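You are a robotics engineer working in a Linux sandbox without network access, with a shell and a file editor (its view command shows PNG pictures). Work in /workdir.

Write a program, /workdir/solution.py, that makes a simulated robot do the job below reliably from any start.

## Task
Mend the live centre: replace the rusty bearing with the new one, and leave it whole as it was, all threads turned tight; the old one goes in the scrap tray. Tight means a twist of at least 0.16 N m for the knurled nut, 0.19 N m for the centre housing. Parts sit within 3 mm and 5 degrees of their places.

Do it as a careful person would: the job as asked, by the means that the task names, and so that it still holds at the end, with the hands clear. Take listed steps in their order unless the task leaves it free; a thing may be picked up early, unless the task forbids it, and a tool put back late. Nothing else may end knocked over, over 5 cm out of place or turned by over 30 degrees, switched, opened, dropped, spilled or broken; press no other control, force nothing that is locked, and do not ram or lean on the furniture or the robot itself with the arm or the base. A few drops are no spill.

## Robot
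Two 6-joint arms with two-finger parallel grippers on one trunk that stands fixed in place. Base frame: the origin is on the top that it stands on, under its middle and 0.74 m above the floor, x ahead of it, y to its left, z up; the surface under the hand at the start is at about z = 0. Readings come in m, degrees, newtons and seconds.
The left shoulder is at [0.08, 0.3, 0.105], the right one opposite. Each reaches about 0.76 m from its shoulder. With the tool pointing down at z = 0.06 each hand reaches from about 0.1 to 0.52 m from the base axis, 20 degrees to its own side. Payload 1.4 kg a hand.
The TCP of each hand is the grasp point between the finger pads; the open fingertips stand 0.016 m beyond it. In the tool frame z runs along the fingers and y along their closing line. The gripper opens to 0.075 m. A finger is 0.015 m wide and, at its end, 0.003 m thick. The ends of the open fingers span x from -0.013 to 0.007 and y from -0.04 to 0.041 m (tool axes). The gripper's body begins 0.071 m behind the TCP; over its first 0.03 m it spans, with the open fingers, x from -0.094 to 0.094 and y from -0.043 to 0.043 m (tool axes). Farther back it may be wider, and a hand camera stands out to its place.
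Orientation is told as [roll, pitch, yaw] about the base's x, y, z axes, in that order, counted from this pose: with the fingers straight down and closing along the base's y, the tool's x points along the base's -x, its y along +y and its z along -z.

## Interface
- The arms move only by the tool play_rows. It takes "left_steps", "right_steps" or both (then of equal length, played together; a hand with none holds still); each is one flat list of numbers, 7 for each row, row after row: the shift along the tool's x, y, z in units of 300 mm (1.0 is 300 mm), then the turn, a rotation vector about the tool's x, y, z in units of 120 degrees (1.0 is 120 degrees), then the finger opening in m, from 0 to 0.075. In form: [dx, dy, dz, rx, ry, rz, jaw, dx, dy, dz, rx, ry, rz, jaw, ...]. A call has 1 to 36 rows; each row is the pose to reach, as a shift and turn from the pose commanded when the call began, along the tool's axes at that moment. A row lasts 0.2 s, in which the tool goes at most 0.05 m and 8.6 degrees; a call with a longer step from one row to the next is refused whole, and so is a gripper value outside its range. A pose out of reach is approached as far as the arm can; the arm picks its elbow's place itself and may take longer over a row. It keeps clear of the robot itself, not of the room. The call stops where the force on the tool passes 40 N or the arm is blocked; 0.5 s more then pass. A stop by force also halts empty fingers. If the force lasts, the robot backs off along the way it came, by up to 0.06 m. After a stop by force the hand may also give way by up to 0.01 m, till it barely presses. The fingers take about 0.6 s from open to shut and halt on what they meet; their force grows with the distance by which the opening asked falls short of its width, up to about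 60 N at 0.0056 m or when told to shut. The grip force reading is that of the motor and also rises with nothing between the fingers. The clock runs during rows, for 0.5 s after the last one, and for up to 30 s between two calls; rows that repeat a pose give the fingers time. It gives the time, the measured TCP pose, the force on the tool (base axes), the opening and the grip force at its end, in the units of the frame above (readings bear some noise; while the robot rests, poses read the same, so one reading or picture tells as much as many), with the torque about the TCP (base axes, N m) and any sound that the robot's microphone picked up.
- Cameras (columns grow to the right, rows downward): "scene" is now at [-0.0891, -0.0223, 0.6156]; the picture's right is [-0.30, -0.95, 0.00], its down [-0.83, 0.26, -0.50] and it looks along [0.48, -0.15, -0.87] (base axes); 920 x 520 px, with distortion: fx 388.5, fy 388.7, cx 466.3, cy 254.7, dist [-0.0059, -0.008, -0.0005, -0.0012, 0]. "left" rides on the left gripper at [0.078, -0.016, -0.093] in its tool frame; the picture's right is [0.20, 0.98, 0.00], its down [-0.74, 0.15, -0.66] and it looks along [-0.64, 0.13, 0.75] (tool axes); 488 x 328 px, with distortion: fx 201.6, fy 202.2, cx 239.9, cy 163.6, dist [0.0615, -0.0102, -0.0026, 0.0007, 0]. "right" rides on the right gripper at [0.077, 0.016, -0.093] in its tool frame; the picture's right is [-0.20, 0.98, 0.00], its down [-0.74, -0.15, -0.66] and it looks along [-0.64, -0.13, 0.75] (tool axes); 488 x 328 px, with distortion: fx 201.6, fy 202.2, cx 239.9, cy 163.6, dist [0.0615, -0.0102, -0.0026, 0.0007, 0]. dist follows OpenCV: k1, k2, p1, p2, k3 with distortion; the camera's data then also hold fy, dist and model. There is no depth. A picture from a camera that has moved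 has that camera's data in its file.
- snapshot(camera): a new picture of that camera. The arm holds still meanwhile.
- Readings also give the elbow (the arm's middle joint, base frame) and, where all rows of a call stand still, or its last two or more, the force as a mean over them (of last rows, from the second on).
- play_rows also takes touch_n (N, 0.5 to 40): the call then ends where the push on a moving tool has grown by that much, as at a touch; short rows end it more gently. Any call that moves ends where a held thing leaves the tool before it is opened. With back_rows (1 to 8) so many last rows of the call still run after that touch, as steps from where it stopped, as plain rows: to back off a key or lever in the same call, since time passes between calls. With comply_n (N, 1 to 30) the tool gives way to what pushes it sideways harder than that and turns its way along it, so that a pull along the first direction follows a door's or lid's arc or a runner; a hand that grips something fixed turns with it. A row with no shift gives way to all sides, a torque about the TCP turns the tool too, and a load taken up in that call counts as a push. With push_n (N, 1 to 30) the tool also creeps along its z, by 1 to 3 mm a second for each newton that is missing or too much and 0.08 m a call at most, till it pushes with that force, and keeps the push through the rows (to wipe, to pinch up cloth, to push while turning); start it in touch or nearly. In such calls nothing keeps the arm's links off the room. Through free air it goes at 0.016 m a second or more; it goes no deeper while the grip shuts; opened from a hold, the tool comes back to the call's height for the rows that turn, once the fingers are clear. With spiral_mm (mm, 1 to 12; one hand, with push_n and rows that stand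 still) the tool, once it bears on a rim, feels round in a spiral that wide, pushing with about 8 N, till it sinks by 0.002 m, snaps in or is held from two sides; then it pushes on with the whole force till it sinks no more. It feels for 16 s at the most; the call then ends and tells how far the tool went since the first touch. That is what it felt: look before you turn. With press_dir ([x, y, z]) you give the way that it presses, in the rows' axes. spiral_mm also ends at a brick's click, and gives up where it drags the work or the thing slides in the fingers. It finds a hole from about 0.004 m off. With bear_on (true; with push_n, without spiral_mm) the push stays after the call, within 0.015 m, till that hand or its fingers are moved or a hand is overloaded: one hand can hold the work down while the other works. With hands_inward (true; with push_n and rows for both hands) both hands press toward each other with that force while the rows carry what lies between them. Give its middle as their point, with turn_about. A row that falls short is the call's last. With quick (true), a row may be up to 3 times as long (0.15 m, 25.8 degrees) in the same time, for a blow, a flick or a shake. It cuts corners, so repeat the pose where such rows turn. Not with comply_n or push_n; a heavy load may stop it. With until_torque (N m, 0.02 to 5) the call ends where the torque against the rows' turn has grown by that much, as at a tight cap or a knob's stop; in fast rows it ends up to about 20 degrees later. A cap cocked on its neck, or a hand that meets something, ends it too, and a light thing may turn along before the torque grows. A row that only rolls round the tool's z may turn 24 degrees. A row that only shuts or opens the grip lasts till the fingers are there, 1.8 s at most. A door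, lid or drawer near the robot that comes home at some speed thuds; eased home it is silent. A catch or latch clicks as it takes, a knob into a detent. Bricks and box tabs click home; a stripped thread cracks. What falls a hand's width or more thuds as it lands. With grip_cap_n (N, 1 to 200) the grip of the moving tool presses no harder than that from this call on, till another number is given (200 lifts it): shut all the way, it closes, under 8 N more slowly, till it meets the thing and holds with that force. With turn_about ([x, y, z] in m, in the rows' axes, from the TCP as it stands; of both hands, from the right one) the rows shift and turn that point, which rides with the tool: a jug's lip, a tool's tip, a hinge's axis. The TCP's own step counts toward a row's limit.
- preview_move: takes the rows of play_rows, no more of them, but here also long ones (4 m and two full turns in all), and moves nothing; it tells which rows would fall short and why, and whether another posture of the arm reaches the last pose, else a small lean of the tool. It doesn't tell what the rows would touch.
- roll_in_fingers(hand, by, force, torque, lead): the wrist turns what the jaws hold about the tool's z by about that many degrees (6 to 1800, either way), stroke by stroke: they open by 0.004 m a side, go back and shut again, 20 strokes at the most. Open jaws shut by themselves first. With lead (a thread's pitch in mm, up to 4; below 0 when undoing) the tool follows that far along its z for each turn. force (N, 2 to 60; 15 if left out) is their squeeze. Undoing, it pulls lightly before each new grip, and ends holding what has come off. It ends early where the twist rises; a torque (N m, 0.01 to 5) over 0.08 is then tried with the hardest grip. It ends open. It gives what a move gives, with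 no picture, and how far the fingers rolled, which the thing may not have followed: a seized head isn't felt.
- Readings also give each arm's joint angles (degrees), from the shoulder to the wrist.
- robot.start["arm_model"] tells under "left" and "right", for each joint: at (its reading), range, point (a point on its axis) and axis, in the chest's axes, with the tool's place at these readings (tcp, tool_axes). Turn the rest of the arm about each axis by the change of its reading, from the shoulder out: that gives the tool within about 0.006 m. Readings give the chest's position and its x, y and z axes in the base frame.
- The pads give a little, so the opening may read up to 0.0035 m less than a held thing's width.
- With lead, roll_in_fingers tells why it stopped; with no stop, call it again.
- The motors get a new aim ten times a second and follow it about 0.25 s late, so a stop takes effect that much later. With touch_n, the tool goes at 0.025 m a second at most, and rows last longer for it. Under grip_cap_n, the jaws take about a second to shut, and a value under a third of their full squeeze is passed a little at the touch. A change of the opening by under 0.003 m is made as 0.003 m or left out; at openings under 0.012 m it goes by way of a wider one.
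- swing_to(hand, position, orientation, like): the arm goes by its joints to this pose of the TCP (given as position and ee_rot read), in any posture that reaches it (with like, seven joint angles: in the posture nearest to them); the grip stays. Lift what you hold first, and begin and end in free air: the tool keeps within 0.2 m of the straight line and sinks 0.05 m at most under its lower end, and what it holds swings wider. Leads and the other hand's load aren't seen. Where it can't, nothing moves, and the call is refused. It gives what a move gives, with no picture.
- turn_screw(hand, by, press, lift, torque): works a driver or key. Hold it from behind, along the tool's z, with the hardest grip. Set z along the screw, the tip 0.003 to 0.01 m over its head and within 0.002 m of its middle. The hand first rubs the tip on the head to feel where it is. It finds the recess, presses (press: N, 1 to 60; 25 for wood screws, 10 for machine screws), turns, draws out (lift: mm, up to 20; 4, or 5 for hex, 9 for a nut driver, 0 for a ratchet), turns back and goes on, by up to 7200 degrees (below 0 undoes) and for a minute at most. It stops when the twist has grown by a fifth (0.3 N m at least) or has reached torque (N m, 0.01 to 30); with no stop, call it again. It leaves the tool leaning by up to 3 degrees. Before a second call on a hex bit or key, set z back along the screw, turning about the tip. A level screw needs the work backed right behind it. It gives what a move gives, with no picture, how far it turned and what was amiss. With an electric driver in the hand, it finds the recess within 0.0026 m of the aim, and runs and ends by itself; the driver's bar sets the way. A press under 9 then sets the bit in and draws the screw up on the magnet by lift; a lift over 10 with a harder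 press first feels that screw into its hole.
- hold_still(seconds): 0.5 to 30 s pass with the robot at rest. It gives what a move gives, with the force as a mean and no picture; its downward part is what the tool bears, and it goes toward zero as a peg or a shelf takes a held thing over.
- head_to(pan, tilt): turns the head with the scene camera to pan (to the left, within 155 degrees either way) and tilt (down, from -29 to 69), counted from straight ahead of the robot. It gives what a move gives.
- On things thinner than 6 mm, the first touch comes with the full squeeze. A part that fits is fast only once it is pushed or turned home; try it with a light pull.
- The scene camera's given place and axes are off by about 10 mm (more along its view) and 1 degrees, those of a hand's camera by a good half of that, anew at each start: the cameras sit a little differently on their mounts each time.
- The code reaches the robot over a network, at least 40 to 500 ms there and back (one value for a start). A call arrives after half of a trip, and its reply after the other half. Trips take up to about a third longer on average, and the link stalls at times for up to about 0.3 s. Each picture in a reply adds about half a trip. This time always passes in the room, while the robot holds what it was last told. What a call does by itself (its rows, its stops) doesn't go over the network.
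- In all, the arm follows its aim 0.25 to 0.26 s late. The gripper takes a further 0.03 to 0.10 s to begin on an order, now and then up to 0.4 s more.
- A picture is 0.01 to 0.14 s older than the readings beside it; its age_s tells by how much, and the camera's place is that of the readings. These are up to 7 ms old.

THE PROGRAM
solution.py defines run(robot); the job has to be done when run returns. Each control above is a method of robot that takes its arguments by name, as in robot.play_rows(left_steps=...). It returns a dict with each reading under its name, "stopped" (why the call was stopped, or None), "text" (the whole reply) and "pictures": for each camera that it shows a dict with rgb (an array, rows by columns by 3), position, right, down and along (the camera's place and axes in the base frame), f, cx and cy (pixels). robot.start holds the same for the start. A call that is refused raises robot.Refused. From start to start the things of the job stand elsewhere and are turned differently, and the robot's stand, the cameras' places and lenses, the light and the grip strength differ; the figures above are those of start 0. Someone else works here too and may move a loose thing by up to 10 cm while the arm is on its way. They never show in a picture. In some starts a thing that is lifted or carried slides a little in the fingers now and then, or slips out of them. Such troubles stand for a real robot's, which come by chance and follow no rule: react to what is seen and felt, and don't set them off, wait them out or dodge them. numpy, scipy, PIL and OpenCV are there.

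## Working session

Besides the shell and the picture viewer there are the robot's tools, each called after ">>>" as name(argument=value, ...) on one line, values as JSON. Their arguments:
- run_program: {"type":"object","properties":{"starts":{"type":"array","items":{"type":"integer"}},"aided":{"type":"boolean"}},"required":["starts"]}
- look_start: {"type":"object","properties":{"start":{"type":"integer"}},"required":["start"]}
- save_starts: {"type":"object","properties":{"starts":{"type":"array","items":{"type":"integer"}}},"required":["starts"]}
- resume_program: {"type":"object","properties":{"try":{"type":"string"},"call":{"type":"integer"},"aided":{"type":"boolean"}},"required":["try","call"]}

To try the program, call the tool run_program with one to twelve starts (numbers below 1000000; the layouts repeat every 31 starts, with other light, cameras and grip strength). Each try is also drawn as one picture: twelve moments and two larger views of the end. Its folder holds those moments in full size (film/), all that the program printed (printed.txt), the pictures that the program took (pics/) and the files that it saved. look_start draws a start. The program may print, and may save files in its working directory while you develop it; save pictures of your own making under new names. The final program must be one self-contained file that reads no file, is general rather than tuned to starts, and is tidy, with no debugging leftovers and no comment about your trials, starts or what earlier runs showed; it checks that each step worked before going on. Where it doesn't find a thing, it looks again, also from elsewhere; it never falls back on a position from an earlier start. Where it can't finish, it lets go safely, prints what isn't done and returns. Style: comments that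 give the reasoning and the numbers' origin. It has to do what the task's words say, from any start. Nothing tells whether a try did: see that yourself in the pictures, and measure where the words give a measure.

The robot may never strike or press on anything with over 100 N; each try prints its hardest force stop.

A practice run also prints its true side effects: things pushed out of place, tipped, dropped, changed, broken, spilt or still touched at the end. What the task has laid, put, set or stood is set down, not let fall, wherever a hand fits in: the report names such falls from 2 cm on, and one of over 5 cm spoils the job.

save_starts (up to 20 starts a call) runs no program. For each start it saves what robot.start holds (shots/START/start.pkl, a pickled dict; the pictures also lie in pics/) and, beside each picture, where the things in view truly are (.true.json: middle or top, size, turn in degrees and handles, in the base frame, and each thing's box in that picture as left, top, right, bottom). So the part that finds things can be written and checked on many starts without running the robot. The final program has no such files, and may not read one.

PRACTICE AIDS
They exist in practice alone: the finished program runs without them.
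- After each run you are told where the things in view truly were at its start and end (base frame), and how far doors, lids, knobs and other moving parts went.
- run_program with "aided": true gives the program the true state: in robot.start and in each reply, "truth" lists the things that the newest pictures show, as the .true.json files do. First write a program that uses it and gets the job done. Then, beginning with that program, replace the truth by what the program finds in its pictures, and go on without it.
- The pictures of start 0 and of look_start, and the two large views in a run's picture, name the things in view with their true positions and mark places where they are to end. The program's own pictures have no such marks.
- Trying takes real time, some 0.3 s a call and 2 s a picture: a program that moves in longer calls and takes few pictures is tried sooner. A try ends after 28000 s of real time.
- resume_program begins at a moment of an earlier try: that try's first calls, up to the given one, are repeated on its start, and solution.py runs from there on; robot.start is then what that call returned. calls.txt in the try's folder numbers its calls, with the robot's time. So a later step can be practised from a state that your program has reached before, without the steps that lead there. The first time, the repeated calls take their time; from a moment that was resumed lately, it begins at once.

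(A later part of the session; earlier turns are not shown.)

```bash
cd /workdir; wc -l dev/src/*.py; cat dev/src/a_geometry.py dev/src/b_arm.py
```

```text
  146 dev/src/a_geometry.py
  189 dev/src/b_arm.py
  139 dev/src/c_space.py
  243 dev/src/d_vision.py
  146 dev/src/e_things.py
  299 dev/src/f_bench.py
  407 dev/src/g_job.py
 1569 total
"""Mend the live centre: strip it down to the rusty bearing, swap that, and build it up again.

The head camera lays out the table.  One arm does the job, steered by its hand camera: each look
at the fixture corrects the arm's joint offsets, and each loose part is looked at before it is
taken.  Lengths are in m, angles in degrees, unless a comment says otherwise.  A "pose" is
[x, y, z, yaw, tilt] of the TCP; a positive tilt leans the fingers away from the hand camera.
"""
from dataclasses import dataclass

import cv2
import numpy as np
from scipy.spatial.transform import Rotation

UP = np.array([0.0, 0.0, 1.0])
TOOL_DOWN = np.diag([-1.0, 1.0, -1.0])      # the tool's axes where ee_rot reads zero
RANDOM = np.random.default_rng(0)


class Trouble(Exception):
    """A step did not work out."""


# ---------------------------------------------------------------- geometry

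def sind(a):
    return np.sin(np.radians(a))


def cosd(a):
    return np.cos(np.radians(a))


def atand(y, x):
    return np.degrees(np.arctan2(y, x))


def wrap(a):
    return (a + 180) % 360 - 180


def norm(v):
    return np.linalg.norm(v, axis=-1)


def stack(*columns):
    return np.stack(np.broadcast_arrays(*columns), -1).astype(float)


def lattice(*axes):
    """All combinations of the given values, one to a row."""
    return stack(*np.meshgrid(*axes, indexing="ij")).reshape(-1, len(axes))


def about(axis, angle):
    """Rotation matrices about x (0), y (1) or z (2)."""
    i, j = (axis + 1) % 3, (axis + 2) % 3
    R = np.zeros(np.shape(angle) + (3, 3))
    R[..., axis, axis] = 1
    R[..., i, i] = R[..., j, j] = cosd(angle)
    R[..., j, i] = sind(angle)
    R[..., i, j] = -sind(angle)
    return R


def frame(p, R=np.eye(3)):
    M = np.zeros(np.broadcast_shapes(np.shape(p)[:-1], R.shape[:-2]) + (4, 4))
    M[..., :3, :3], M[..., :3, 3], M[..., 3, 3] = R, p, 1
    return M


def inverse(M):
    return np.linalg.inv(M)


def apply(M, points):
    return points @ np.swapaxes(M[..., :3, :3], -1, -2) + M[..., None, :3, 3]


def nudge(x):
    """The frame of a shift and a rotation vector (radians)."""
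    return frame(x[..., :3], Rotation.from_rotvec(x[..., 3:]).as_matrix())


def nudge_of(M):
    return np.concatenate([M[..., :3, 3], Rotation.from_matrix(M[..., :3, :3]).as_rotvec()], -1)


def tool_frame(pose):
    return frame(pose[..., :3], about(2, pose[..., 3]) @ about(1, -pose[..., 4]) @ TOOL_DOWN)


def moved(pose, by=(0, 0, 0), yaw=0):
    return pose + np.r_[by, yaw, 0]


class Chain:
    """Closed-form kinematics of one arm, from robot.start["arm_model"].

    Joints 2 to 4 bend in the upright plane that joint 1 turns; 5 and 6 cross in the wrist.
    The left arm's angles are mirrored so that one set of formulas serves both.
    """
    REAL = [0, 1, 3, 4, 5, 6]               # the third of the seven readings is no joint
    MIDDLE = np.array([0, 0, 0, 0, 90, 0])

    def __init__(self, model, chest):
        points = np.array(model["point"])[self.REAL] + chest
        axes = np.array(model["axis"])[self.REAL]
        self.sign = np.where([1, 0, 0, 0, 1, 1], axes[0, 2], 1)
        self.limits = np.sort(self.mirror(np.array(model["range"])[self.REAL].T), 0)
        wrist = points[5] + axes[5] * ((points[4] - points[5]) @ axes[5])
        self.base = np.r_[points[0, :2], points[1, 2]]
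        self.out = norm(points[1] - self.base)
        self.links = norm(np.diff([*points[1:4], wrist], axis=0))
        at = self.mirror(np.array(model["at"])[self.REAL])
        forearm = points[3] - points[2]
        self.crook = at[1] + at[2] - atand(norm(forearm[:2]), forearm[2])
        self.hand = np.array(model["tool_axes"]) @ (np.array(model["tcp"]) + chest - wrist)

    def mirror(self, q):
        return (q - self.MIDDLE) * self.sign + self.MIDDLE

    def skeleton(self, q):
        """Shoulder, elbow, end of the forearm and wrist."""
        lean = np.cumsum(q[..., 1:4], -1) - [0, self.crook, 0]
        sums = np.triu(np.ones((4, 4)))[1:] * self.links[:, None]
        r = self.out + sind(lean) @ sums
        return self.base + stack(r * cosd(q[..., :1]), r * sind(q[..., :1]), cosd(lean) @ sums)

    def forward(self, q):
        R = (about(2, q[..., 0]) @ about(1, q[..., 1:4].sum(-1) - 180) @ about(0, 90 - q[..., 4])
             @ about(2, -q[..., 5]) @ TOOL_DOWN)
        return frame(self.skeleton(q)[..., 3, :] + R @ self.hand, R)

    def joints(self, M):
        """The elbow-up angles for these tool frames; a stretched arm where they are too far."""
        upper, fore, last = self.links
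        wrist = M[..., :3, 3] - M[..., :3, :3] @ self.hand - self.base
        turn = atand(wrist[..., 1], wrist[..., 0])
        R = about(2, -turn) @ M[..., :3, :3] @ TOOL_DOWN
        lean = 180 + atand(R[..., 0, 2], R[..., 2, 2])
        r = norm(wrist[..., :2]) - self.out - last * sind(lean)
        z = wrist[..., 2] - last * cosd(lean)
        bend = np.degrees(np.arccos(np.clip((r * r + z * z - upper ** 2 - fore ** 2) / (2 * upper * fore), -1, 1)))
        shoulder = atand(r, z) - atand(fore * sind(bend), upper + fore * cosd(bend))
        return stack(turn, shoulder, bend + self.crook, lean - shoulder - bend - self.crook,
                     90 + np.degrees(np.arcsin(R[..., 1, 2])), -atand(R[..., 1, 0], R[..., 1, 1]))
from a_geometry import *


# ---------------------------------------------------------------- one arm

class Arm:
    """Moves one arm along poses, making up for its soft joints.

    The tool truly is where it would be with `error` added to the model: six joint offsets, a shift
    of the base and two tilts of it.  Each look at the fixture improves that estimate, as in a
    Kalman filter with the mean `steady` and the covariance `doubt`.
    """
    # A joint gives way by its torque over STIFFNESS (N m / rad), and friction leaves it short of
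    # its aim by SHORTFALL (going up, going down).  Both are ratios of aims to readings.
    STIFFNESS = np.array([80, 80, 80, 10, 10, 10.0])
    SHORTFALL = np.array([[0.4, 1.0, 0.9, 1.1, 0.85, 0.9], [-0.4, -1.2, -1.0, -1.1, -0.85, -0.9]])
    # The usual error and its spread: "2 to 6 degrees" in all, most of it in the light wrist.
    USUAL = np.array([0, 0.4, 0.4, 0, -0.6, 0, 0, 0, 0, -0.2, -0.8])
    SPREAD = np.array([0.6, 0.7, 0.7, 2.6, 1.4, 3.2, 0.03, 0.03, 0.03, 0.35, 0.35])
    BACKLASH = np.array([0.2, 0.2, 0.2, 0.35, 0.35, 0.6, 0.0003, 0.0003, 0.0003, 0.02, 0.02])    # from look to look
    SHY = np.array([[1.0], [-1.0]])         # an aim right at a joint's end counts as out of reach

    def __init__(self, robot, side):
        self.robot, self.side = robot, side
        self.chain = Chain(robot.start["arm_model"][side], np.array(robot.start["chest position"]))
        self.base = self.chain.base[:2]
        self.error, self.steady, self.doubt, self.calibrated = self.USUAL, self.USUAL, np.diag(self.SPREAD ** 2), False
        self.trust_middle()
        self.shortfall = self.SHORTFALL.copy()
        self.berth = 0.0                    # more room to its own body, once the robot has asked for it
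        self.load = 0.0                     # weight in the fingers, N
        self.held = self.grasp = None       # the part in the fingers, and its frame in the tool's
        self.camera = self.told_camera = None   # the camera's frame in the tool's: true, and as told
        self.read(robot.start)
        self.jaw, self.aim = min(self.opening, 0.075), None

    def read(self, reply):
        def reading(name):
            return np.array(reply[f"{self.side}_{name}"], float)
        R = Rotation.from_euler("xyz", reading("ee_rot"), degrees=True).as_matrix() @ TOOL_DOWN
        # The angles and the pose are rounded separately, so their mean is finer than either.
        self.q = (self.chain.mirror(reading("joint angles")[Chain.REAL])
                  + self.chain.joints(frame(reading("position"), R))) / 2
        self.opening, self.squeeze = float(reading("opening")), float(reading("grip_force"))
        self.force, self.twist = reading("contact_force"), abs(reading("ft_torque")[2])

    def footing(self, error):
        foot = frame(np.r_[self.base, 0])
        return foot @ frame(error[..., 6:9], about(0, error[..., 9]) @ about(1, error[..., 10])) @ inverse(foot)

    def placed(self, readings, error):
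        """The tool's true frames at these readings."""
        return self.footing(error) @ self.chain.forward(readings + error[..., :6])

    def trust_middle(self):
        """In the middle of its reach the hand is only "some millimetres" off, so the errors cancel there."""
        middle = np.r_[self.base + [0.34, 0], 0.12, 0, 0]
        steps = np.r_[np.zeros((1, 11)), np.diag(0.01 * self.SPREAD)]
        off = self.placed(self.chain.joints(tool_frame(middle)), self.steady + steps)[:, :3, 3] - middle[:3]
        slopes = (off[1:] - off[0]).T / (0.01 * self.SPREAD)
        gain = self.doubt @ slopes.T @ np.linalg.inv(slopes @ self.doubt @ slopes.T + 0.003 ** 2 * np.eye(3))
        self.error = self.steady = self.steady + gain @ ([-0.001, 0, 0.002] - off[0])
        self.doubt = self.doubt - gain @ slopes @ self.doubt

    def learn(self, error, before, after):
        """Takes in the error that a look gave, with its covariances before and after the look."""
        gain = self.doubt @ np.linalg.inv(before)
        self.steady, self.doubt = self.steady + gain @ (error - self.steady), self.doubt - gain @ (before - after) @ gain.T
        self.error, self.calibrated = error, True

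    @property
    def tool(self):
        return self.placed(self.q, self.error)

    @property
    def pose(self):
        M = self.tool
        return np.r_[M[:3, 3], atand(-M[0, 1], M[1, 1]), atand(-M[2, 0], -M[2, 2])]

    def bearing_to(self, point):
        return atand(point[..., 1] - self.base[1], point[..., 0] - self.base[0])

    def joints(self, poses):
        """The readings at these poses.  Up high joint 4 runs out, and the tool leans outward as it must."""
        M = inverse(self.footing(self.error)) @ tool_frame(poses)
        for _ in range(6):
            q = self.chain.joints(M) - self.error[:6]
            excess = np.clip(q[..., 3] - self.chain.limits[1, 3] + 2.5, 0, 25)
            if excess.max() < 0.3:
                break
            M[..., :3, :3] = about(2, q[..., 0]) @ about(1, -excess) @ about(2, -q[..., 0]) @ M[..., :3, :3]
        return q

    def sag(self, q, load):
        z = self.chain.forward(q + np.r_[np.zeros((1, 6)), 0.01 * np.eye(6)])[:, 2, 3]
        return np.degrees(load * (z[1:] - z[0]) / np.radians(0.01) / self.STIFFNESS)

    def play(self, aims, jaws, **options):
        """Sends joint aims as rows; tells whether they ran to their end."""
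        M = self.chain.forward(np.r_[[self.aim], aims])
        steps = nudge_of(inverse(M[:-1]) @ M[1:])
        # Quick rows may be 0.15 m and 25.8 degrees long.
        parts = np.maximum(norm(steps[:, :3]) / 0.12, norm(steps[:, 3:]) / np.radians(25)).astype(int) + 1
        aims = np.vstack([np.linspace(a, b, n + 1)[1:] for a, b, n in zip([self.aim, *aims], aims, parts)])
        jaws = np.repeat(np.broadcast_to(jaws, len(parts)), parts)
        for first in range(0, len(aims), 36):
            some = slice(first, first + 36)
            rows = nudge_of(inverse(self.chain.forward(self.aim)) @ self.chain.forward(aims[some]))
            rows = np.c_[rows[:, :3] / 0.3, rows[:, 3:] / np.radians(120), jaws[some]]
            reply = self.robot.play_rows(**{self.side + "_steps": rows.ravel().tolist()}, quick=True, **options)
            self.read(reply)
            self.aim, self.jaw = aims[some][-1], jaws[some][-1]
            if "commanded pose is now the measured" in reply["text"]:
                self.aim = self.q
            elif reply["stopped"] or "as far as the arm can" in reply["text"]:
                self.berth += 0.005 * ("would meet" in reply["text"])
                self.anchor()
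            else:
                continue
            return False
        return True

    def anchor(self):
        """Rows count from the commanded pose; this makes it known by commanding the present one."""
        self.aim = np.clip(self.q + self.sag(self.q, self.load), *self.chain.limits + self.SHY)
        M, like = self.chain.forward(self.aim), np.zeros(7)
        like[Chain.REAL] = self.chain.mirror(self.aim)
        angles = Rotation.from_matrix(M[:3, :3] @ TOOL_DOWN).as_euler("xyz", degrees=True)
        self.read(self.robot.swing_to(hand=self.side, position=M[:3, 3].tolist(),
                                      orientation=angles.tolist(), like=like.tolist()))

    def follow(self, poses, jaw=None, rest=0, load=None, **options):
        """One row to a pose, and `rest` more at the last; each joint is led by its shortfall."""
        def band(q, weight):                # friction grows with the load on shoulder and elbow
            return self.shortfall + np.outer([0.4, -0.4], np.abs(self.sag(q, weight)) * [0, 1, 1, 0, 0, 0])
        if self.aim is None:
            self.anchor()
        load = self.load if load is None else load
        lead = np.clip(self.aim - self.q - self.sag(self.q, self.load), *band(self.q, self.load)[::-1])
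        goals, last, way, aims = self.joints(np.array(poses)), self.q.copy(), np.zeros(6), []
        for q in goals:
            going = np.abs(q - last) > 0.06
            way[going], last[going] = np.sign(q - last)[going], q[going]
            up, down = band(q, load)
            aims.append(q + np.select([way > 0, way < 0], [up, down], lead) + self.sag(q, load))
        self.load, self.way, self.miss = load, way, None
        aims = np.clip(aims, *self.chain.limits + self.SHY)
        # The fingers move in rows of their own, which last until they are there.
        rows = [(self.aim, self.jaw)]
        for aim, opening in zip(aims, np.broadcast_to(self.jaw if jaw is None else jaw, len(aims))):
            rows += [(rows[-1][0], opening)] * int(abs(opening - rows[-1][1]) > 1e-4) + [(aim, opening)]
        done = self.play(*map(np.array, zip(*rows[1:], *rows[-1:] * rest)), **options)
        self.miss = goals[-1] - self.q
        return done

    def line(self, pose, step=0.02, **options):
        here = self.pose
        change = pose - here
        change[3] = wrap(change[3])
        n = int(max(norm(change[:3]) / step, norm(change[3:]) / 12)) + 1
        shares = np.r_[np.arange(1, n), [n - 0.25] * (n > 1), n] / n    # a short last row ends gently
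        return self.follow(here + shares[:, None] * change, **options)

    def settle(self, pose, within=0.001, **options):
        """Goes to a pose in free air exactly, learning the joints' shortfall on the way."""
        for _ in range(3):
            if self.line(pose, rest=2, **options):
                for j in np.flatnonzero(self.way):
                    self.shortfall[int(self.way[j] < 0), j] += 0.5 * np.clip(self.miss[j], -0.6, 0.6)
                self.shortfall = np.clip(self.shortfall, self.SHORTFALL - 0.7, self.SHORTFALL + 0.7)
            if norm(self.pose[:3] - pose[:3]) < within:
                break

    def touch_down(self, pose, beyond=0.014):
        """Lowers to a pose and on until something bears the hand; gives the height over the pose."""
        for depth in np.arange(0.005, beyond, 0.004):
            self.line(moved(pose, -depth * UP), step=0.008, rest=1)
            over = self.pose[2] - pose[2]
            if over + depth > 0.003:        # in free air the hand ends within 2 mm of its aim
                break
        say(f"  touch: over {over*1000:.1f} depth {depth*1000:.0f} side {(self.pose-pose)[:2]*1000}")  #DEV
        return over

    def grip(self, jaw, **options):
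        """Stops pushing, then moves the fingers."""
        self.follow([self.pose] * 2, jaw=[self.jaw, jaw], **options)

    def has(self, part):
        return self.jaw == 0 and abs(self.opening + 0.0006 - part.width) < 0.0022   # the pads give 0.6 mm
```

```bash
cd /workdir; cat dev/src/c_space.py dev/src/d_vision.py
```

```text
from b_arm import *


# ---------------------------------------------------------------- keeping clear

# Balls [x, y, z, radius] in the tool frame that cover the half-open fingers with their long heels,
# the gripper's body, the camera on its rod and the wrist (from the cameras' pictures of the hand).
# This is the right hand; the left one is its mirror image.
HAND = np.array([[x, side * y, z, r] for side in (-1, 1) for x, y, z, r in [
    (-0.002, 0.026, 0.010, 0.006), (-0.010, 0.026, -0.010, 0.015), (-0.036, 0.032, -0.038, 0.020),
    (-0.008, 0.038, -0.052, 0.020), (-0.072, 0.035, -0.056, 0.021), (-0.068, 0.016, -0.088, 0.027),
    (-0.016, 0.018, -0.080, 0.026)]]
    + [[-0.044, 0, -0.125, 0.032], [-0.044, 0, -0.170, 0.036], [0.086, 0.016, -0.103, 0.018], [0.04, 0.008, -0.112, 0.012]])
BULKY = np.flatnonzero(HAND[:, 2] < -0.05)  # the balls that must also stay off the table
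ALONG_LINKS = np.maximum(0, 1 - np.abs(np.arange(0.5, 2.1, 0.25)[:, None] - np.arange(4)))
AMPLE = 0.03                                # more room than this is not sought


def block(at, half=(0, 0), radius=0.0, top=0.0, yaw=0.0, lean=0.0, bottom=-1.0):
    """An obstacle: an upright box with rounded sides, whose front (-y) may lean back."""
    return np.array([at[0], at[1], yaw, *half, radius, bottom, top, lean])


# The robot's fixed parts, as far as preview_move keeps off them.  A foot blocks up to its pedestal's top.
MAST = [block((0, 0), radius=0.052, top=0.05), block((0, 0), radius=0.036, top=0.8)]
FOOT, FOOT_TOP = (0.035, 0.100), 0.058


def distances(points, blocks):
    """From each point (last axis but one) to each block (last axis)."""
    x, y, yaw, half_x, half_y, radius, bottom, top, lean = np.array(blocks, np.float32).T
    points = points.astype(np.float32)
    dx, dy, z = points[..., :1] - x, points[..., 1:2] - y, points[..., 2:]
    u, v = np.abs(dx * cosd(yaw) + dy * sind(yaw)) - half_x, dy * cosd(yaw) - dx * sind(yaw)
    v = np.maximum(v - half_y, z * sind(lean) - (v + half_y) * cosd(lean))
    beside = np.hypot(np.maximum(u, 0), np.maximum(v, 0)) - radius
    return np.hypot(np.maximum(beside, 0), np.maximum(np.maximum(z - top, bottom - z), 0))


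def hand_balls(arm):
    return HAND * [1, -np.sign(arm.base[1]), 1, 1]


def self_clearance(arm, q):
    """The hand's room to the robot's feet and mast, and to its own pedestal, shoulder and upper arm."""
    chain, balls = arm.chain, hand_balls(arm)[:-1]      # the camera's thin rod does not count
    hand, bones = apply(chain.forward(q), balls[:, :3]), chain.skeleton(q)
    hand_off, upper = hand - bones[..., :1, :], bones[..., 1:2, :] - bones[..., :1, :]
    along = np.clip((hand_off * upper).sum(-1, keepdims=True) / chain.links[0] ** 2, 0, 1)
    fixed = [block(arm.base * [1, side], FOOT, 0, FOOT_TOP) for side in (-1, 1)] + [block(arm.base, radius=0.066, top=0.07), *MAST]
    nearest = np.minimum.reduce([distances(hand, fixed).min(-1), norm(hand_off) - 0.051, norm(hand_off - along * upper) - 0.032])
    return (nearest - balls[:, 3]).min(-1) - arm.berth


def body(arm, q):
    """The centres and radii of the balls that cover the arm and what it holds."""
    balls = hand_balls(arm)
    if arm.held:
        balls = np.vstack([balls, np.c_[apply(arm.grasp, arm.held.balls[:, :3]), arm.held.balls[:, 3]]])
    bones = arm.chain.skeleton(q)
    # The motor of joint 5 stands out from the wrist, square to the last link.
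    motor = bones[..., 3, :] + 0.85 * np.cross(bones[..., 3, :] - bones[..., 2, :], about(2, q[..., 0])[..., 1])
    centres = np.concatenate([apply(arm.chain.forward(q), balls[:, :3]), ALONG_LINKS @ bones, motor[..., None, :]], -2)
    return centres, np.r_[balls[:, 3], [0.04] * (len(ALONG_LINKS) + 1)]


def clearance(arm, poses, blocks, give=90):
    """The least room round the arm at each pose; -1 if out of reach or leaning by `give` to reach."""
    readings = arm.joints(poses)
    tool = arm.placed(readings, arm.error)
    q = arm.chain.joints(tool)
    centres, radii = body(arm, q)
    room = (distances(centres, blocks).min(-1) - radii).min(-1)
    over_table = (centres[..., 2] - radii)[..., BULKY].min(-1)
    able = ((readings > arm.chain.limits[0] + 1.8) & (readings < arm.chain.limits[1] - 1.8)).all(-1)
    able &= readings[..., 2] > arm.chain.crook + 15     # a straight elbow cannot place the hand
    able &= (tool * tool_frame(poses))[..., :3, 2].sum(-1) > cosd(give)
    # The robot refuses by its readings, but bumps where it truly is.
    return np.where(able, np.minimum.reduce([room, over_table, self_clearance(arm, readings), self_clearance(arm, q)]), -1)


def placing(point, in_tool, yaw, tilt):
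    """The poses that put a point of the tool frame at a point of the world."""
    R = tool_frame(stack(0, 0, 0, yaw, tilt))[..., :3, :3]
    return stack(*np.moveaxis(point - R @ in_tool, -1, 0), yaw, tilt)


def stances(arm, points, in_tool, blocks, tilts=(0,), yaws=np.arange(-110, 111, 5), give=3):
    """For each set of points (last axes: n by 3), the best [yaw, tilt] to visit them, and its room."""
    yaw, tilt = lattice(yaws, tilts).T
    absolute = arm.bearing_to(points[..., :1, :]) + yaw
    poses = placing(points[..., None, :, :], in_tool, absolute[..., None], tilt[:, None])
    room = clearance(arm, poses, blocks, give).min(-1)
    # With room enough, an upright hand in line with the arm is the most exact.
    best = np.argmax(np.minimum(room, AMPLE) - 4e-5 * np.abs(yaw) - 4e-4 * np.abs(tilt - tilts[0]), -1)[..., None]
    return stack(*(np.take_along_axis(np.broadcast_to(v, room.shape), best, -1)[..., 0] for v in (absolute, tilt, room)))


def route(arm, goal, blocks, pace=1.0, keep_tilt=False):
    """Rows of poses from here to the goal by way of two corners, found by random search."""
    ahead = arm.chain.limits[:, 0].mean()

    def polar(pose):
        bearing = wrap(arm.bearing_to(pose) - ahead) + ahead
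        return np.array([bearing, norm(pose[:2] - arm.base), pose[2], wrap(pose[3] - bearing), pose[4]])

    def paths(corners, n):
        knots = np.concatenate([np.broadcast_to(ends[:1], (len(corners), 1, 5)), corners,
                                np.broadcast_to(ends[1:], (len(corners), 1, 5))], 1)
        weights = np.maximum(0, 1 - np.abs(np.linspace(0, 3, 3 * n + 1)[:, None] - np.arange(4)))
        bearing, r, z, yaw, tilt = np.moveaxis(weights @ knots, -1, 0)
        poses = stack(arm.base[0] + r * cosd(bearing), arm.base[1] + r * sind(bearing), z, yaw + bearing, tilt)
        room = clearance(arm, poses, blocks, 4 if keep_tilt else 90)
        steps = np.diff(poses, axis=1)
        # A row goes 0.055 m or 16 degrees in the open, less where it is tight.
        slow = np.clip(AMPLE / np.maximum(room[:, 1:], 1e-4), 1, 2.5)
        return poses, room, np.maximum(norm(steps[..., :3]) / 0.055, norm(steps[..., 3:]) / 16) * slow

    ends = np.array([polar(arm.pose), polar(goal)])
    best = np.linspace(*ends, 4)[1:3]
    spread = np.array([12, 0.05, 0.04, 30, 0 if keep_tilt else 8])
    tries = np.array([best] + [np.c_[ends[:, :2], np.maximum(ends[:, 2], z), ends[:, 3:]] for z in np.arange(0.06, 0.36, 0.03)])
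    for scale in (1, 1.5, 0.6, 0.3, 2, 1, 0.5, 0.25):
        poses, room, rows = paths(tries, 10)
        floor = np.minimum(poses[:, 0, 2], poses[:, -1, 2])[:, None].clip(max=0.05)
        lack = np.maximum(1 - room / AMPLE, 0).clip(max=3) + 50 * np.maximum(floor - poses[..., 2], 0)
        k = np.argmin(rows.sum(1) + (3 * lack[:, 1:] ** 2 * (rows + 0.1)).sum(1))
        best, least = tries[k], min(room[k, 0], room[k, -1], AMPLE)
        if room[k].min() > least - 0.002 and (k == 0 or scale < 1) or room[k].min() > least / 2 and scale < 0.5:
            break
        tries = best + RANDOM.normal(size=(120, 2, 5)) * spread * scale
        tries[0] = best
    poses, room, rows = (v[0] for v in paths(best[None], 30))
    if room.min() < min(room[0], room[-1], 0.002) - 0.002 or room[-1] < -0.5:
        raise Trouble("there is no clear way for the arm")
    clock = np.r_[0, np.cumsum(rows + 1e-6)] / pace
    n = int(clock[-1]) + 2
    speed = np.minimum(np.minimum(np.arange(n) + 1, n - np.arange(n) - 0.3), 2)     # eased at both ends
    return stack(*(np.interp(np.cumsum(speed) / speed.sum() * clock[-1], clock, column) for column in poses.T))
from c_space import *


# ---------------------------------------------------------------- seeing

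# What an outline point expects: any change, a darker or a lighter inside, bare table outside,
# or the thing's own hue inside.
ANY, DARK, LIGHT, TABLE, HUE = 0, 1, -1, 2, 3
# A tint is the log of a colour over the table's, as lightness, red against blue, and green.
# Taken so, it is the same under every light and colour cast.
TINT_AXES = np.array([[1 / 3, 1 / 3, 1 / 3], [1, 0, -1], [-0.5, 1, -0.5]], np.float32)


def likeness(tints, tint, slack):
    return np.exp(-0.5 * (((tints - np.float32(tint)) / np.float32(slack)) ** 2).sum(-1))


class View:
    """A picture with the frame of its camera."""

    def __init__(self, picture):
        axes, _, turn = np.linalg.svd(np.array([picture[k] for k in ("right", "down", "along")], float).T)
        self.frame = frame(np.array(picture["position"], float), axes @ turn)
        self.focal = np.array([picture["f"], picture.get("fy", picture["f"])])
        self.centre = np.array([picture["cx"], picture["cy"]])
        self.lens = picture.get("dist", [0] * 5)
        self.rgb = cv2.GaussianBlur(picture["rgb"].astype(np.float32), (0, 0), 0.6)
        self.tints = np.log(cv2.GaussianBlur(self.rgb, (0, 0), 0.6) + 8) @ TINT_AXES.T
        self.layers = np.dstack([self.tints, np.zeros_like(self.tints[..., 0])])    # fourth: is it table?
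        self.open = np.ones(self.rgb.shape[:2], np.float32)                         # 0 behind the hand

    def pixels(self, points):
        """Where points of the camera's frame show."""
        depth = np.maximum(points[..., 2], 1e-3)
        x, y = points[..., 0] / depth, points[..., 1] / depth
        k1, k2, p1, p2, k3 = self.lens
        r = np.minimum(x * x + y * y, 3)
        gain = 1 + r * (k1 + r * (k2 + r * k3))
        return stack(x * gain + 2 * p1 * x * y + p2 * (r + 2 * x * x),
                     y * gain + 2 * p2 * x * y + p1 * (r + 2 * y * y)) * self.focal + self.centre

    def project(self, points):
        return self.pixels(apply(inverse(self.frame), points))

    def sample(self, image, pixels):
        flat = pixels.reshape(-1, 2).astype(np.float32)
        rows = np.resize(flat, (len(flat) // 1000 + 1, 1000, 2))    # remap wants a picture's shape
        values = cv2.remap(image, rows, None, cv2.INTER_LINEAR, borderMode=cv2.BORDER_CONSTANT)
        return values.reshape(-1, *image.shape[2:])[:len(flat)].reshape(pixels.shape[:-1] + image.shape[2:])

    def shows(self, pixels):
        return self.sample(cv2.erode(self.open, np.ones((5, 5)), borderValue=0), pixels) > 0.5

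    def hide(self, points):
        """Marks the hull of these points of the camera's frame as hidden."""
        cv2.fillConvexPoly(self.open, cv2.convexHull(self.pixels(points).clip(-4e3, 4e3).astype(np.int32)), 0)

    def learn_table(self, points):
        """Takes the table's colour from points of which most lie on it."""
        pixels = self.project(points)
        pixels = pixels[self.shows(pixels)]
        if len(pixels):
            self.layers[..., :3] = self.tints - np.median(self.sample(self.tints, pixels), 0)
            self.layers[..., 3] = likeness(self.layers[..., :3], (-0.15, -0.01, 0), (0.55, 0.10, 0.055))

    def outline(self, placed, edges):
        """The pixels of outline points and their outward normals in the picture."""
        at, along, out = (self.pixels(apply(placed, edges[:, :3] + 1e-4 * step))
                          for step in (0, edges[:, 3:6], edges[:, 6:9]))
        normal = (along - at)[..., ::-1] * [1, -1]
        normal *= (np.sign(((out - at) * normal).sum(-1)) / (norm(normal) + 1e-12))[..., None]
        return at, normal

    def nearest_edges(self, at, normal, kind, hue, reach):
        """How many pixels along each normal the best edge lies, and how strong it is."""
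        t = np.arange(-reach - 1, reach + 1.01, 0.5)
        line, beside = at[:, None] + normal[:, None] * t[:, None], (normal[:, ::-1] * [1, -1])[:, None]
        profile = sum(self.sample(self.rgb, line + k * beside) for k in (-1, 0, 1)) / 3
        slope, t, kind = profile[:, 2:] - profile[:, :-2], t[2:-2], kind[:, None]
        rise = np.select([np.abs(kind) == 1, kind == HUE], [kind * slope.mean(-1), -slope @ (hue @ TINT_AXES)], np.sqrt((slope ** 2).mean(-1)))
        before, peak, after = rise[:, :-2], rise[:, 1:-1], rise[:, 2:]
        merit = np.sqrt(np.maximum(peak, 0)) * np.exp(-(t / reach) ** 2) * (peak >= before) * (peak > after)
        best = np.arange(len(at)), merit.argmax(1)
        shift = t[best[1]] + 0.25 * (before - after)[best] / np.minimum((before - 2 * peak + after)[best], -1e-6)
        found = (merit[best] > 0) & (peak[best] > 2.5)                  # grain stays below 2.5 grey levels
        return np.where(found, shift, 0), np.where(found, peak[best], 0)


def straight(a, b, out, n, kind, margin=0.08):
    """Outline points, as rows of place, direction, outward direction and kind."""
    a, b = np.array(a, float), np.array(b, float)
    return np.c_[a + (b - a) * np.linspace(margin, 1 - margin, n)[:, None], np.tile([*(b - a) / norm(b - a), *out, kind], (n, 1))]


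def circle(radius, z, n, first=0, last=None):
    angles = np.linspace(first, first + 360 - 360 / n if last is None else last, n)
    return stack(radius * cosd(angles), radius * sind(angles), z)


def arc(radius, z, first, last, n, kind, out=(1, 0)):
    radial = circle(1, 0, n, first, last)
    return np.c_[radial * radius + z * UP, np.cross(UP, radial), radial * out[0] + UP * out[1], np.full(n, kind)]


def flanks(eye, radius, bottom, top, n, kind):
    angle = np.degrees(np.arccos(radius / max(norm(eye[:2]), radius)))
    return np.vstack([straight(e * radius + UP * bottom, e * radius + UP * top, e, n, kind)
                      for e in circle(1, 0, 2, -angle, angle)])


def box_outline(eye, half, top, bottom, n, kind):
    """Against its ground a box shows the lower edges of its near sides and the upper of the others."""
    sides = []
    for k, out in enumerate(circle(1, 0, 4)):
        middle = out * half[k % 2] + UP * (bottom if eye @ out > half[k % 2] else top)
        along = np.cross(UP, out) * half[1 - k % 2]
        sides.append(straight(middle - along, middle + along, out, n, kind))
    return np.vstack(sides)


def unhidden(edges, eye, blocks):
    rays = edges[:, None, :3] + (eye - edges[:, None, :3]) * np.linspace(0.02, 0.6, 30)[:, None]
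    return edges[distances(rays, blocks).min((1, 2)) > 0]


@dataclass
class Shape:
    """How a thing looks: its outline as seen from an eye point, and spots of a known tint."""
    outline: callable
    spots: np.ndarray = None
    tint: tuple = (0, 0, 0)
    slack: tuple = (0.5, 0.3, 0.15)
    round: bool = False

    @property
    def hue(self):
        return np.r_[0, self.tint[1:]] / max(norm(self.tint[1:]), 1e-6)

    def facing(self, placed):
        """A round thing's frame is turned so that its x points to the camera."""
        if not self.round:
            return placed
        eye = -(placed[..., None, :3, 3] @ placed[..., :3, :3])[..., 0, :]
        return placed @ frame(np.zeros(3), about(2, atand(eye[..., 1], eye[..., 0])))


@dataclass
class Match:
    values: np.ndarray
    doubt: np.ndarray
    outline: float                          # the share of the outline that lies on an edge
    contrast: float                         # 1 if all of it parts the colours that it should
    colour: float                           # 1 if all spots have the right tint

    def __str__(self):  #DEV
        return f"[{self.merit:.2f}: o{self.outline:.2f} c{self.contrast:.2f} t{self.colour:.2f}] {np.round(self.values, 4).tolist()}"  #DEV
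  #DEV
    @property
    def merit(self):
        return min(self.outline, 1.5 * self.contrast, 2 * self.colour)


def colour_score(view, shape, placed):
    if shape.spots is None:
        return np.ones(placed.shape[:-2])
    pixels = view.pixels(apply(placed, shape.spots))
    shown = view.shows(pixels)
    like = likeness(view.sample(view.layers, pixels)[..., :3], shape.tint, shape.slack)
    return (like * shown).sum(-1) / np.maximum(shown.sum(-1), len(shape.spots) / 2)


def contrast_score(view, shape, edges, placed, gap):
    at, normal = view.outline(placed, edges)
    step = view.sample(view.layers, at + gap * normal) - view.sample(view.layers, at - gap * normal)
    kind, shown = edges[:, 9], view.shows(at)
    score = np.select([kind == TABLE, kind == ANY, kind == HUE],
                      [step[..., 3] / 0.8, norm(step[..., :3]) / 0.5, -step[..., :3] @ shape.hue / (0.7 * norm(shape.tint[1:]) + 1e-6)],
                      kind * step[..., 0] / 0.5)
    return (score.clip(-1, 1) * shown).sum(-1) / np.maximum(shown.sum(-1), len(edges) / 2)


def match(view, shape, place, guess, doubt, gap=3.0, tries=600):
    """Fits a shape to the picture; place(values) gives its frames in the camera's.

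    A random search within the doubt (a covariance, or deviations) finds it to a pixel or two;
    least squares on the nearest edges, weighed against the guess, then settles it.
    """
    doubt = np.diag(np.square(doubt)) if np.ndim(doubt) == 1 else doubt
    values, trust, root = np.array(guess, float), np.linalg.inv(doubt), np.linalg.cholesky(doubt)

    def edges_at(values):
        return shape.outline(inverse(shape.facing(place(values)))[:3, 3])

    for scale, share in ((1.3, 1), (0.5, 0.8), (0.2, 0.6)):
        some = values + scale * RANDOM.normal(size=(int(tries * share ** 2), len(values))) @ root.T
        some[0] = values
        placed = shape.facing(place(some))
        score = contrast_score(view, shape, edges_at(values), placed, max(gap * share, 1.3)) + 0.5 * colour_score(view, shape, placed)
        values = some[np.argmax(score - 0.006 * ((some - guess) @ trust * (some - guess)).sum(1))]
    for reach in (gap + 0.5, gap, 2, 1.5, 1.5):
        edges = edges_at(values)
        at, normal = view.outline(shape.facing(place(values)), edges)
        shown = view.shows(at)
        shift, strength = view.nearest_edges(at, normal, edges[:, 9], shape.hue, reach)
        # Neighbours err alike, so an outline counts as 40 points good to half a pixel.
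        weight = shown * np.minimum(strength / 10, 1) / (1 + (shift / (0.25 * reach + 0.1)) ** 2) * 40 / len(edges) / 0.25
        steps = 1e-3 * np.sqrt(np.diag(doubt))
        shifted = view.pixels(apply(shape.facing(place(values + np.diag(steps))), edges[:, :3]))
        slopes = ((shifted - at) * normal).sum(-1) / steps[:, None]
        after = np.linalg.inv(slopes * weight @ slopes.T + trust)
        values = values + after @ (slopes * weight @ shift - trust @ (values - guess))
    placed, on_edge = shape.facing(place(values)), (np.abs(shift) < 0.8) & (strength > 0) & shown
    view.drawn = getattr(view, "drawn", []) + [(at[shown], on_edge[shown])]  #DEV
    return Match(values, after, on_edge.sum() / max(shown.sum(), len(edges) / 2),
                 float(contrast_score(view, shape, edges, placed, gap)), float(colour_score(view, shape, placed)))


def standing(view):
    """place() for things that stand upright at [x, y, z, yaw]."""
    return lambda v: inverse(view.frame) @ frame(v[..., :3], about(2, v[..., 3]))


def sweep(view, shape, places, doubt, gap=2.0, keep=3):
    """The best match among many [x, y, z, yaw]; they are sifted by colour, then by outline."""
    place, edges = standing(view), shape.outline(np.array([0.2 * shape.round, 0, 0.5]))
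    ground = edges[edges[:, 9] == TABLE][::3]
    ground = ground[:, :3] + (0.006 + 1.5 * doubt[0]) * ground[:, 6:9]

    def sift(some):
        placed = shape.facing(place(some))
        around = view.sample(view.layers[..., 3], view.pixels(apply(placed, ground))).mean(-1) if len(ground) else 1
        return colour_score(view, shape, placed) * around

    colour = np.concatenate([sift(some) for some in np.array_split(places, len(places) // 20000 + 1)])
    order = np.argsort(-colour)[:2000]
    places = places[order]
    score = contrast_score(view, shape, edges, shape.facing(place(places)), gap + 0.5) + colour[order]
    matches = []
    for _ in range(keep):
        best = places[np.argmax(score)]
        matches.append(match(view, shape, place, best, doubt, gap, tries=300))
        score[norm(places[:, :2] - best[:2]) < 0.02] = -9
    return max(matches, key=lambda m: m.outline + m.contrast + 2 * m.colour)
```

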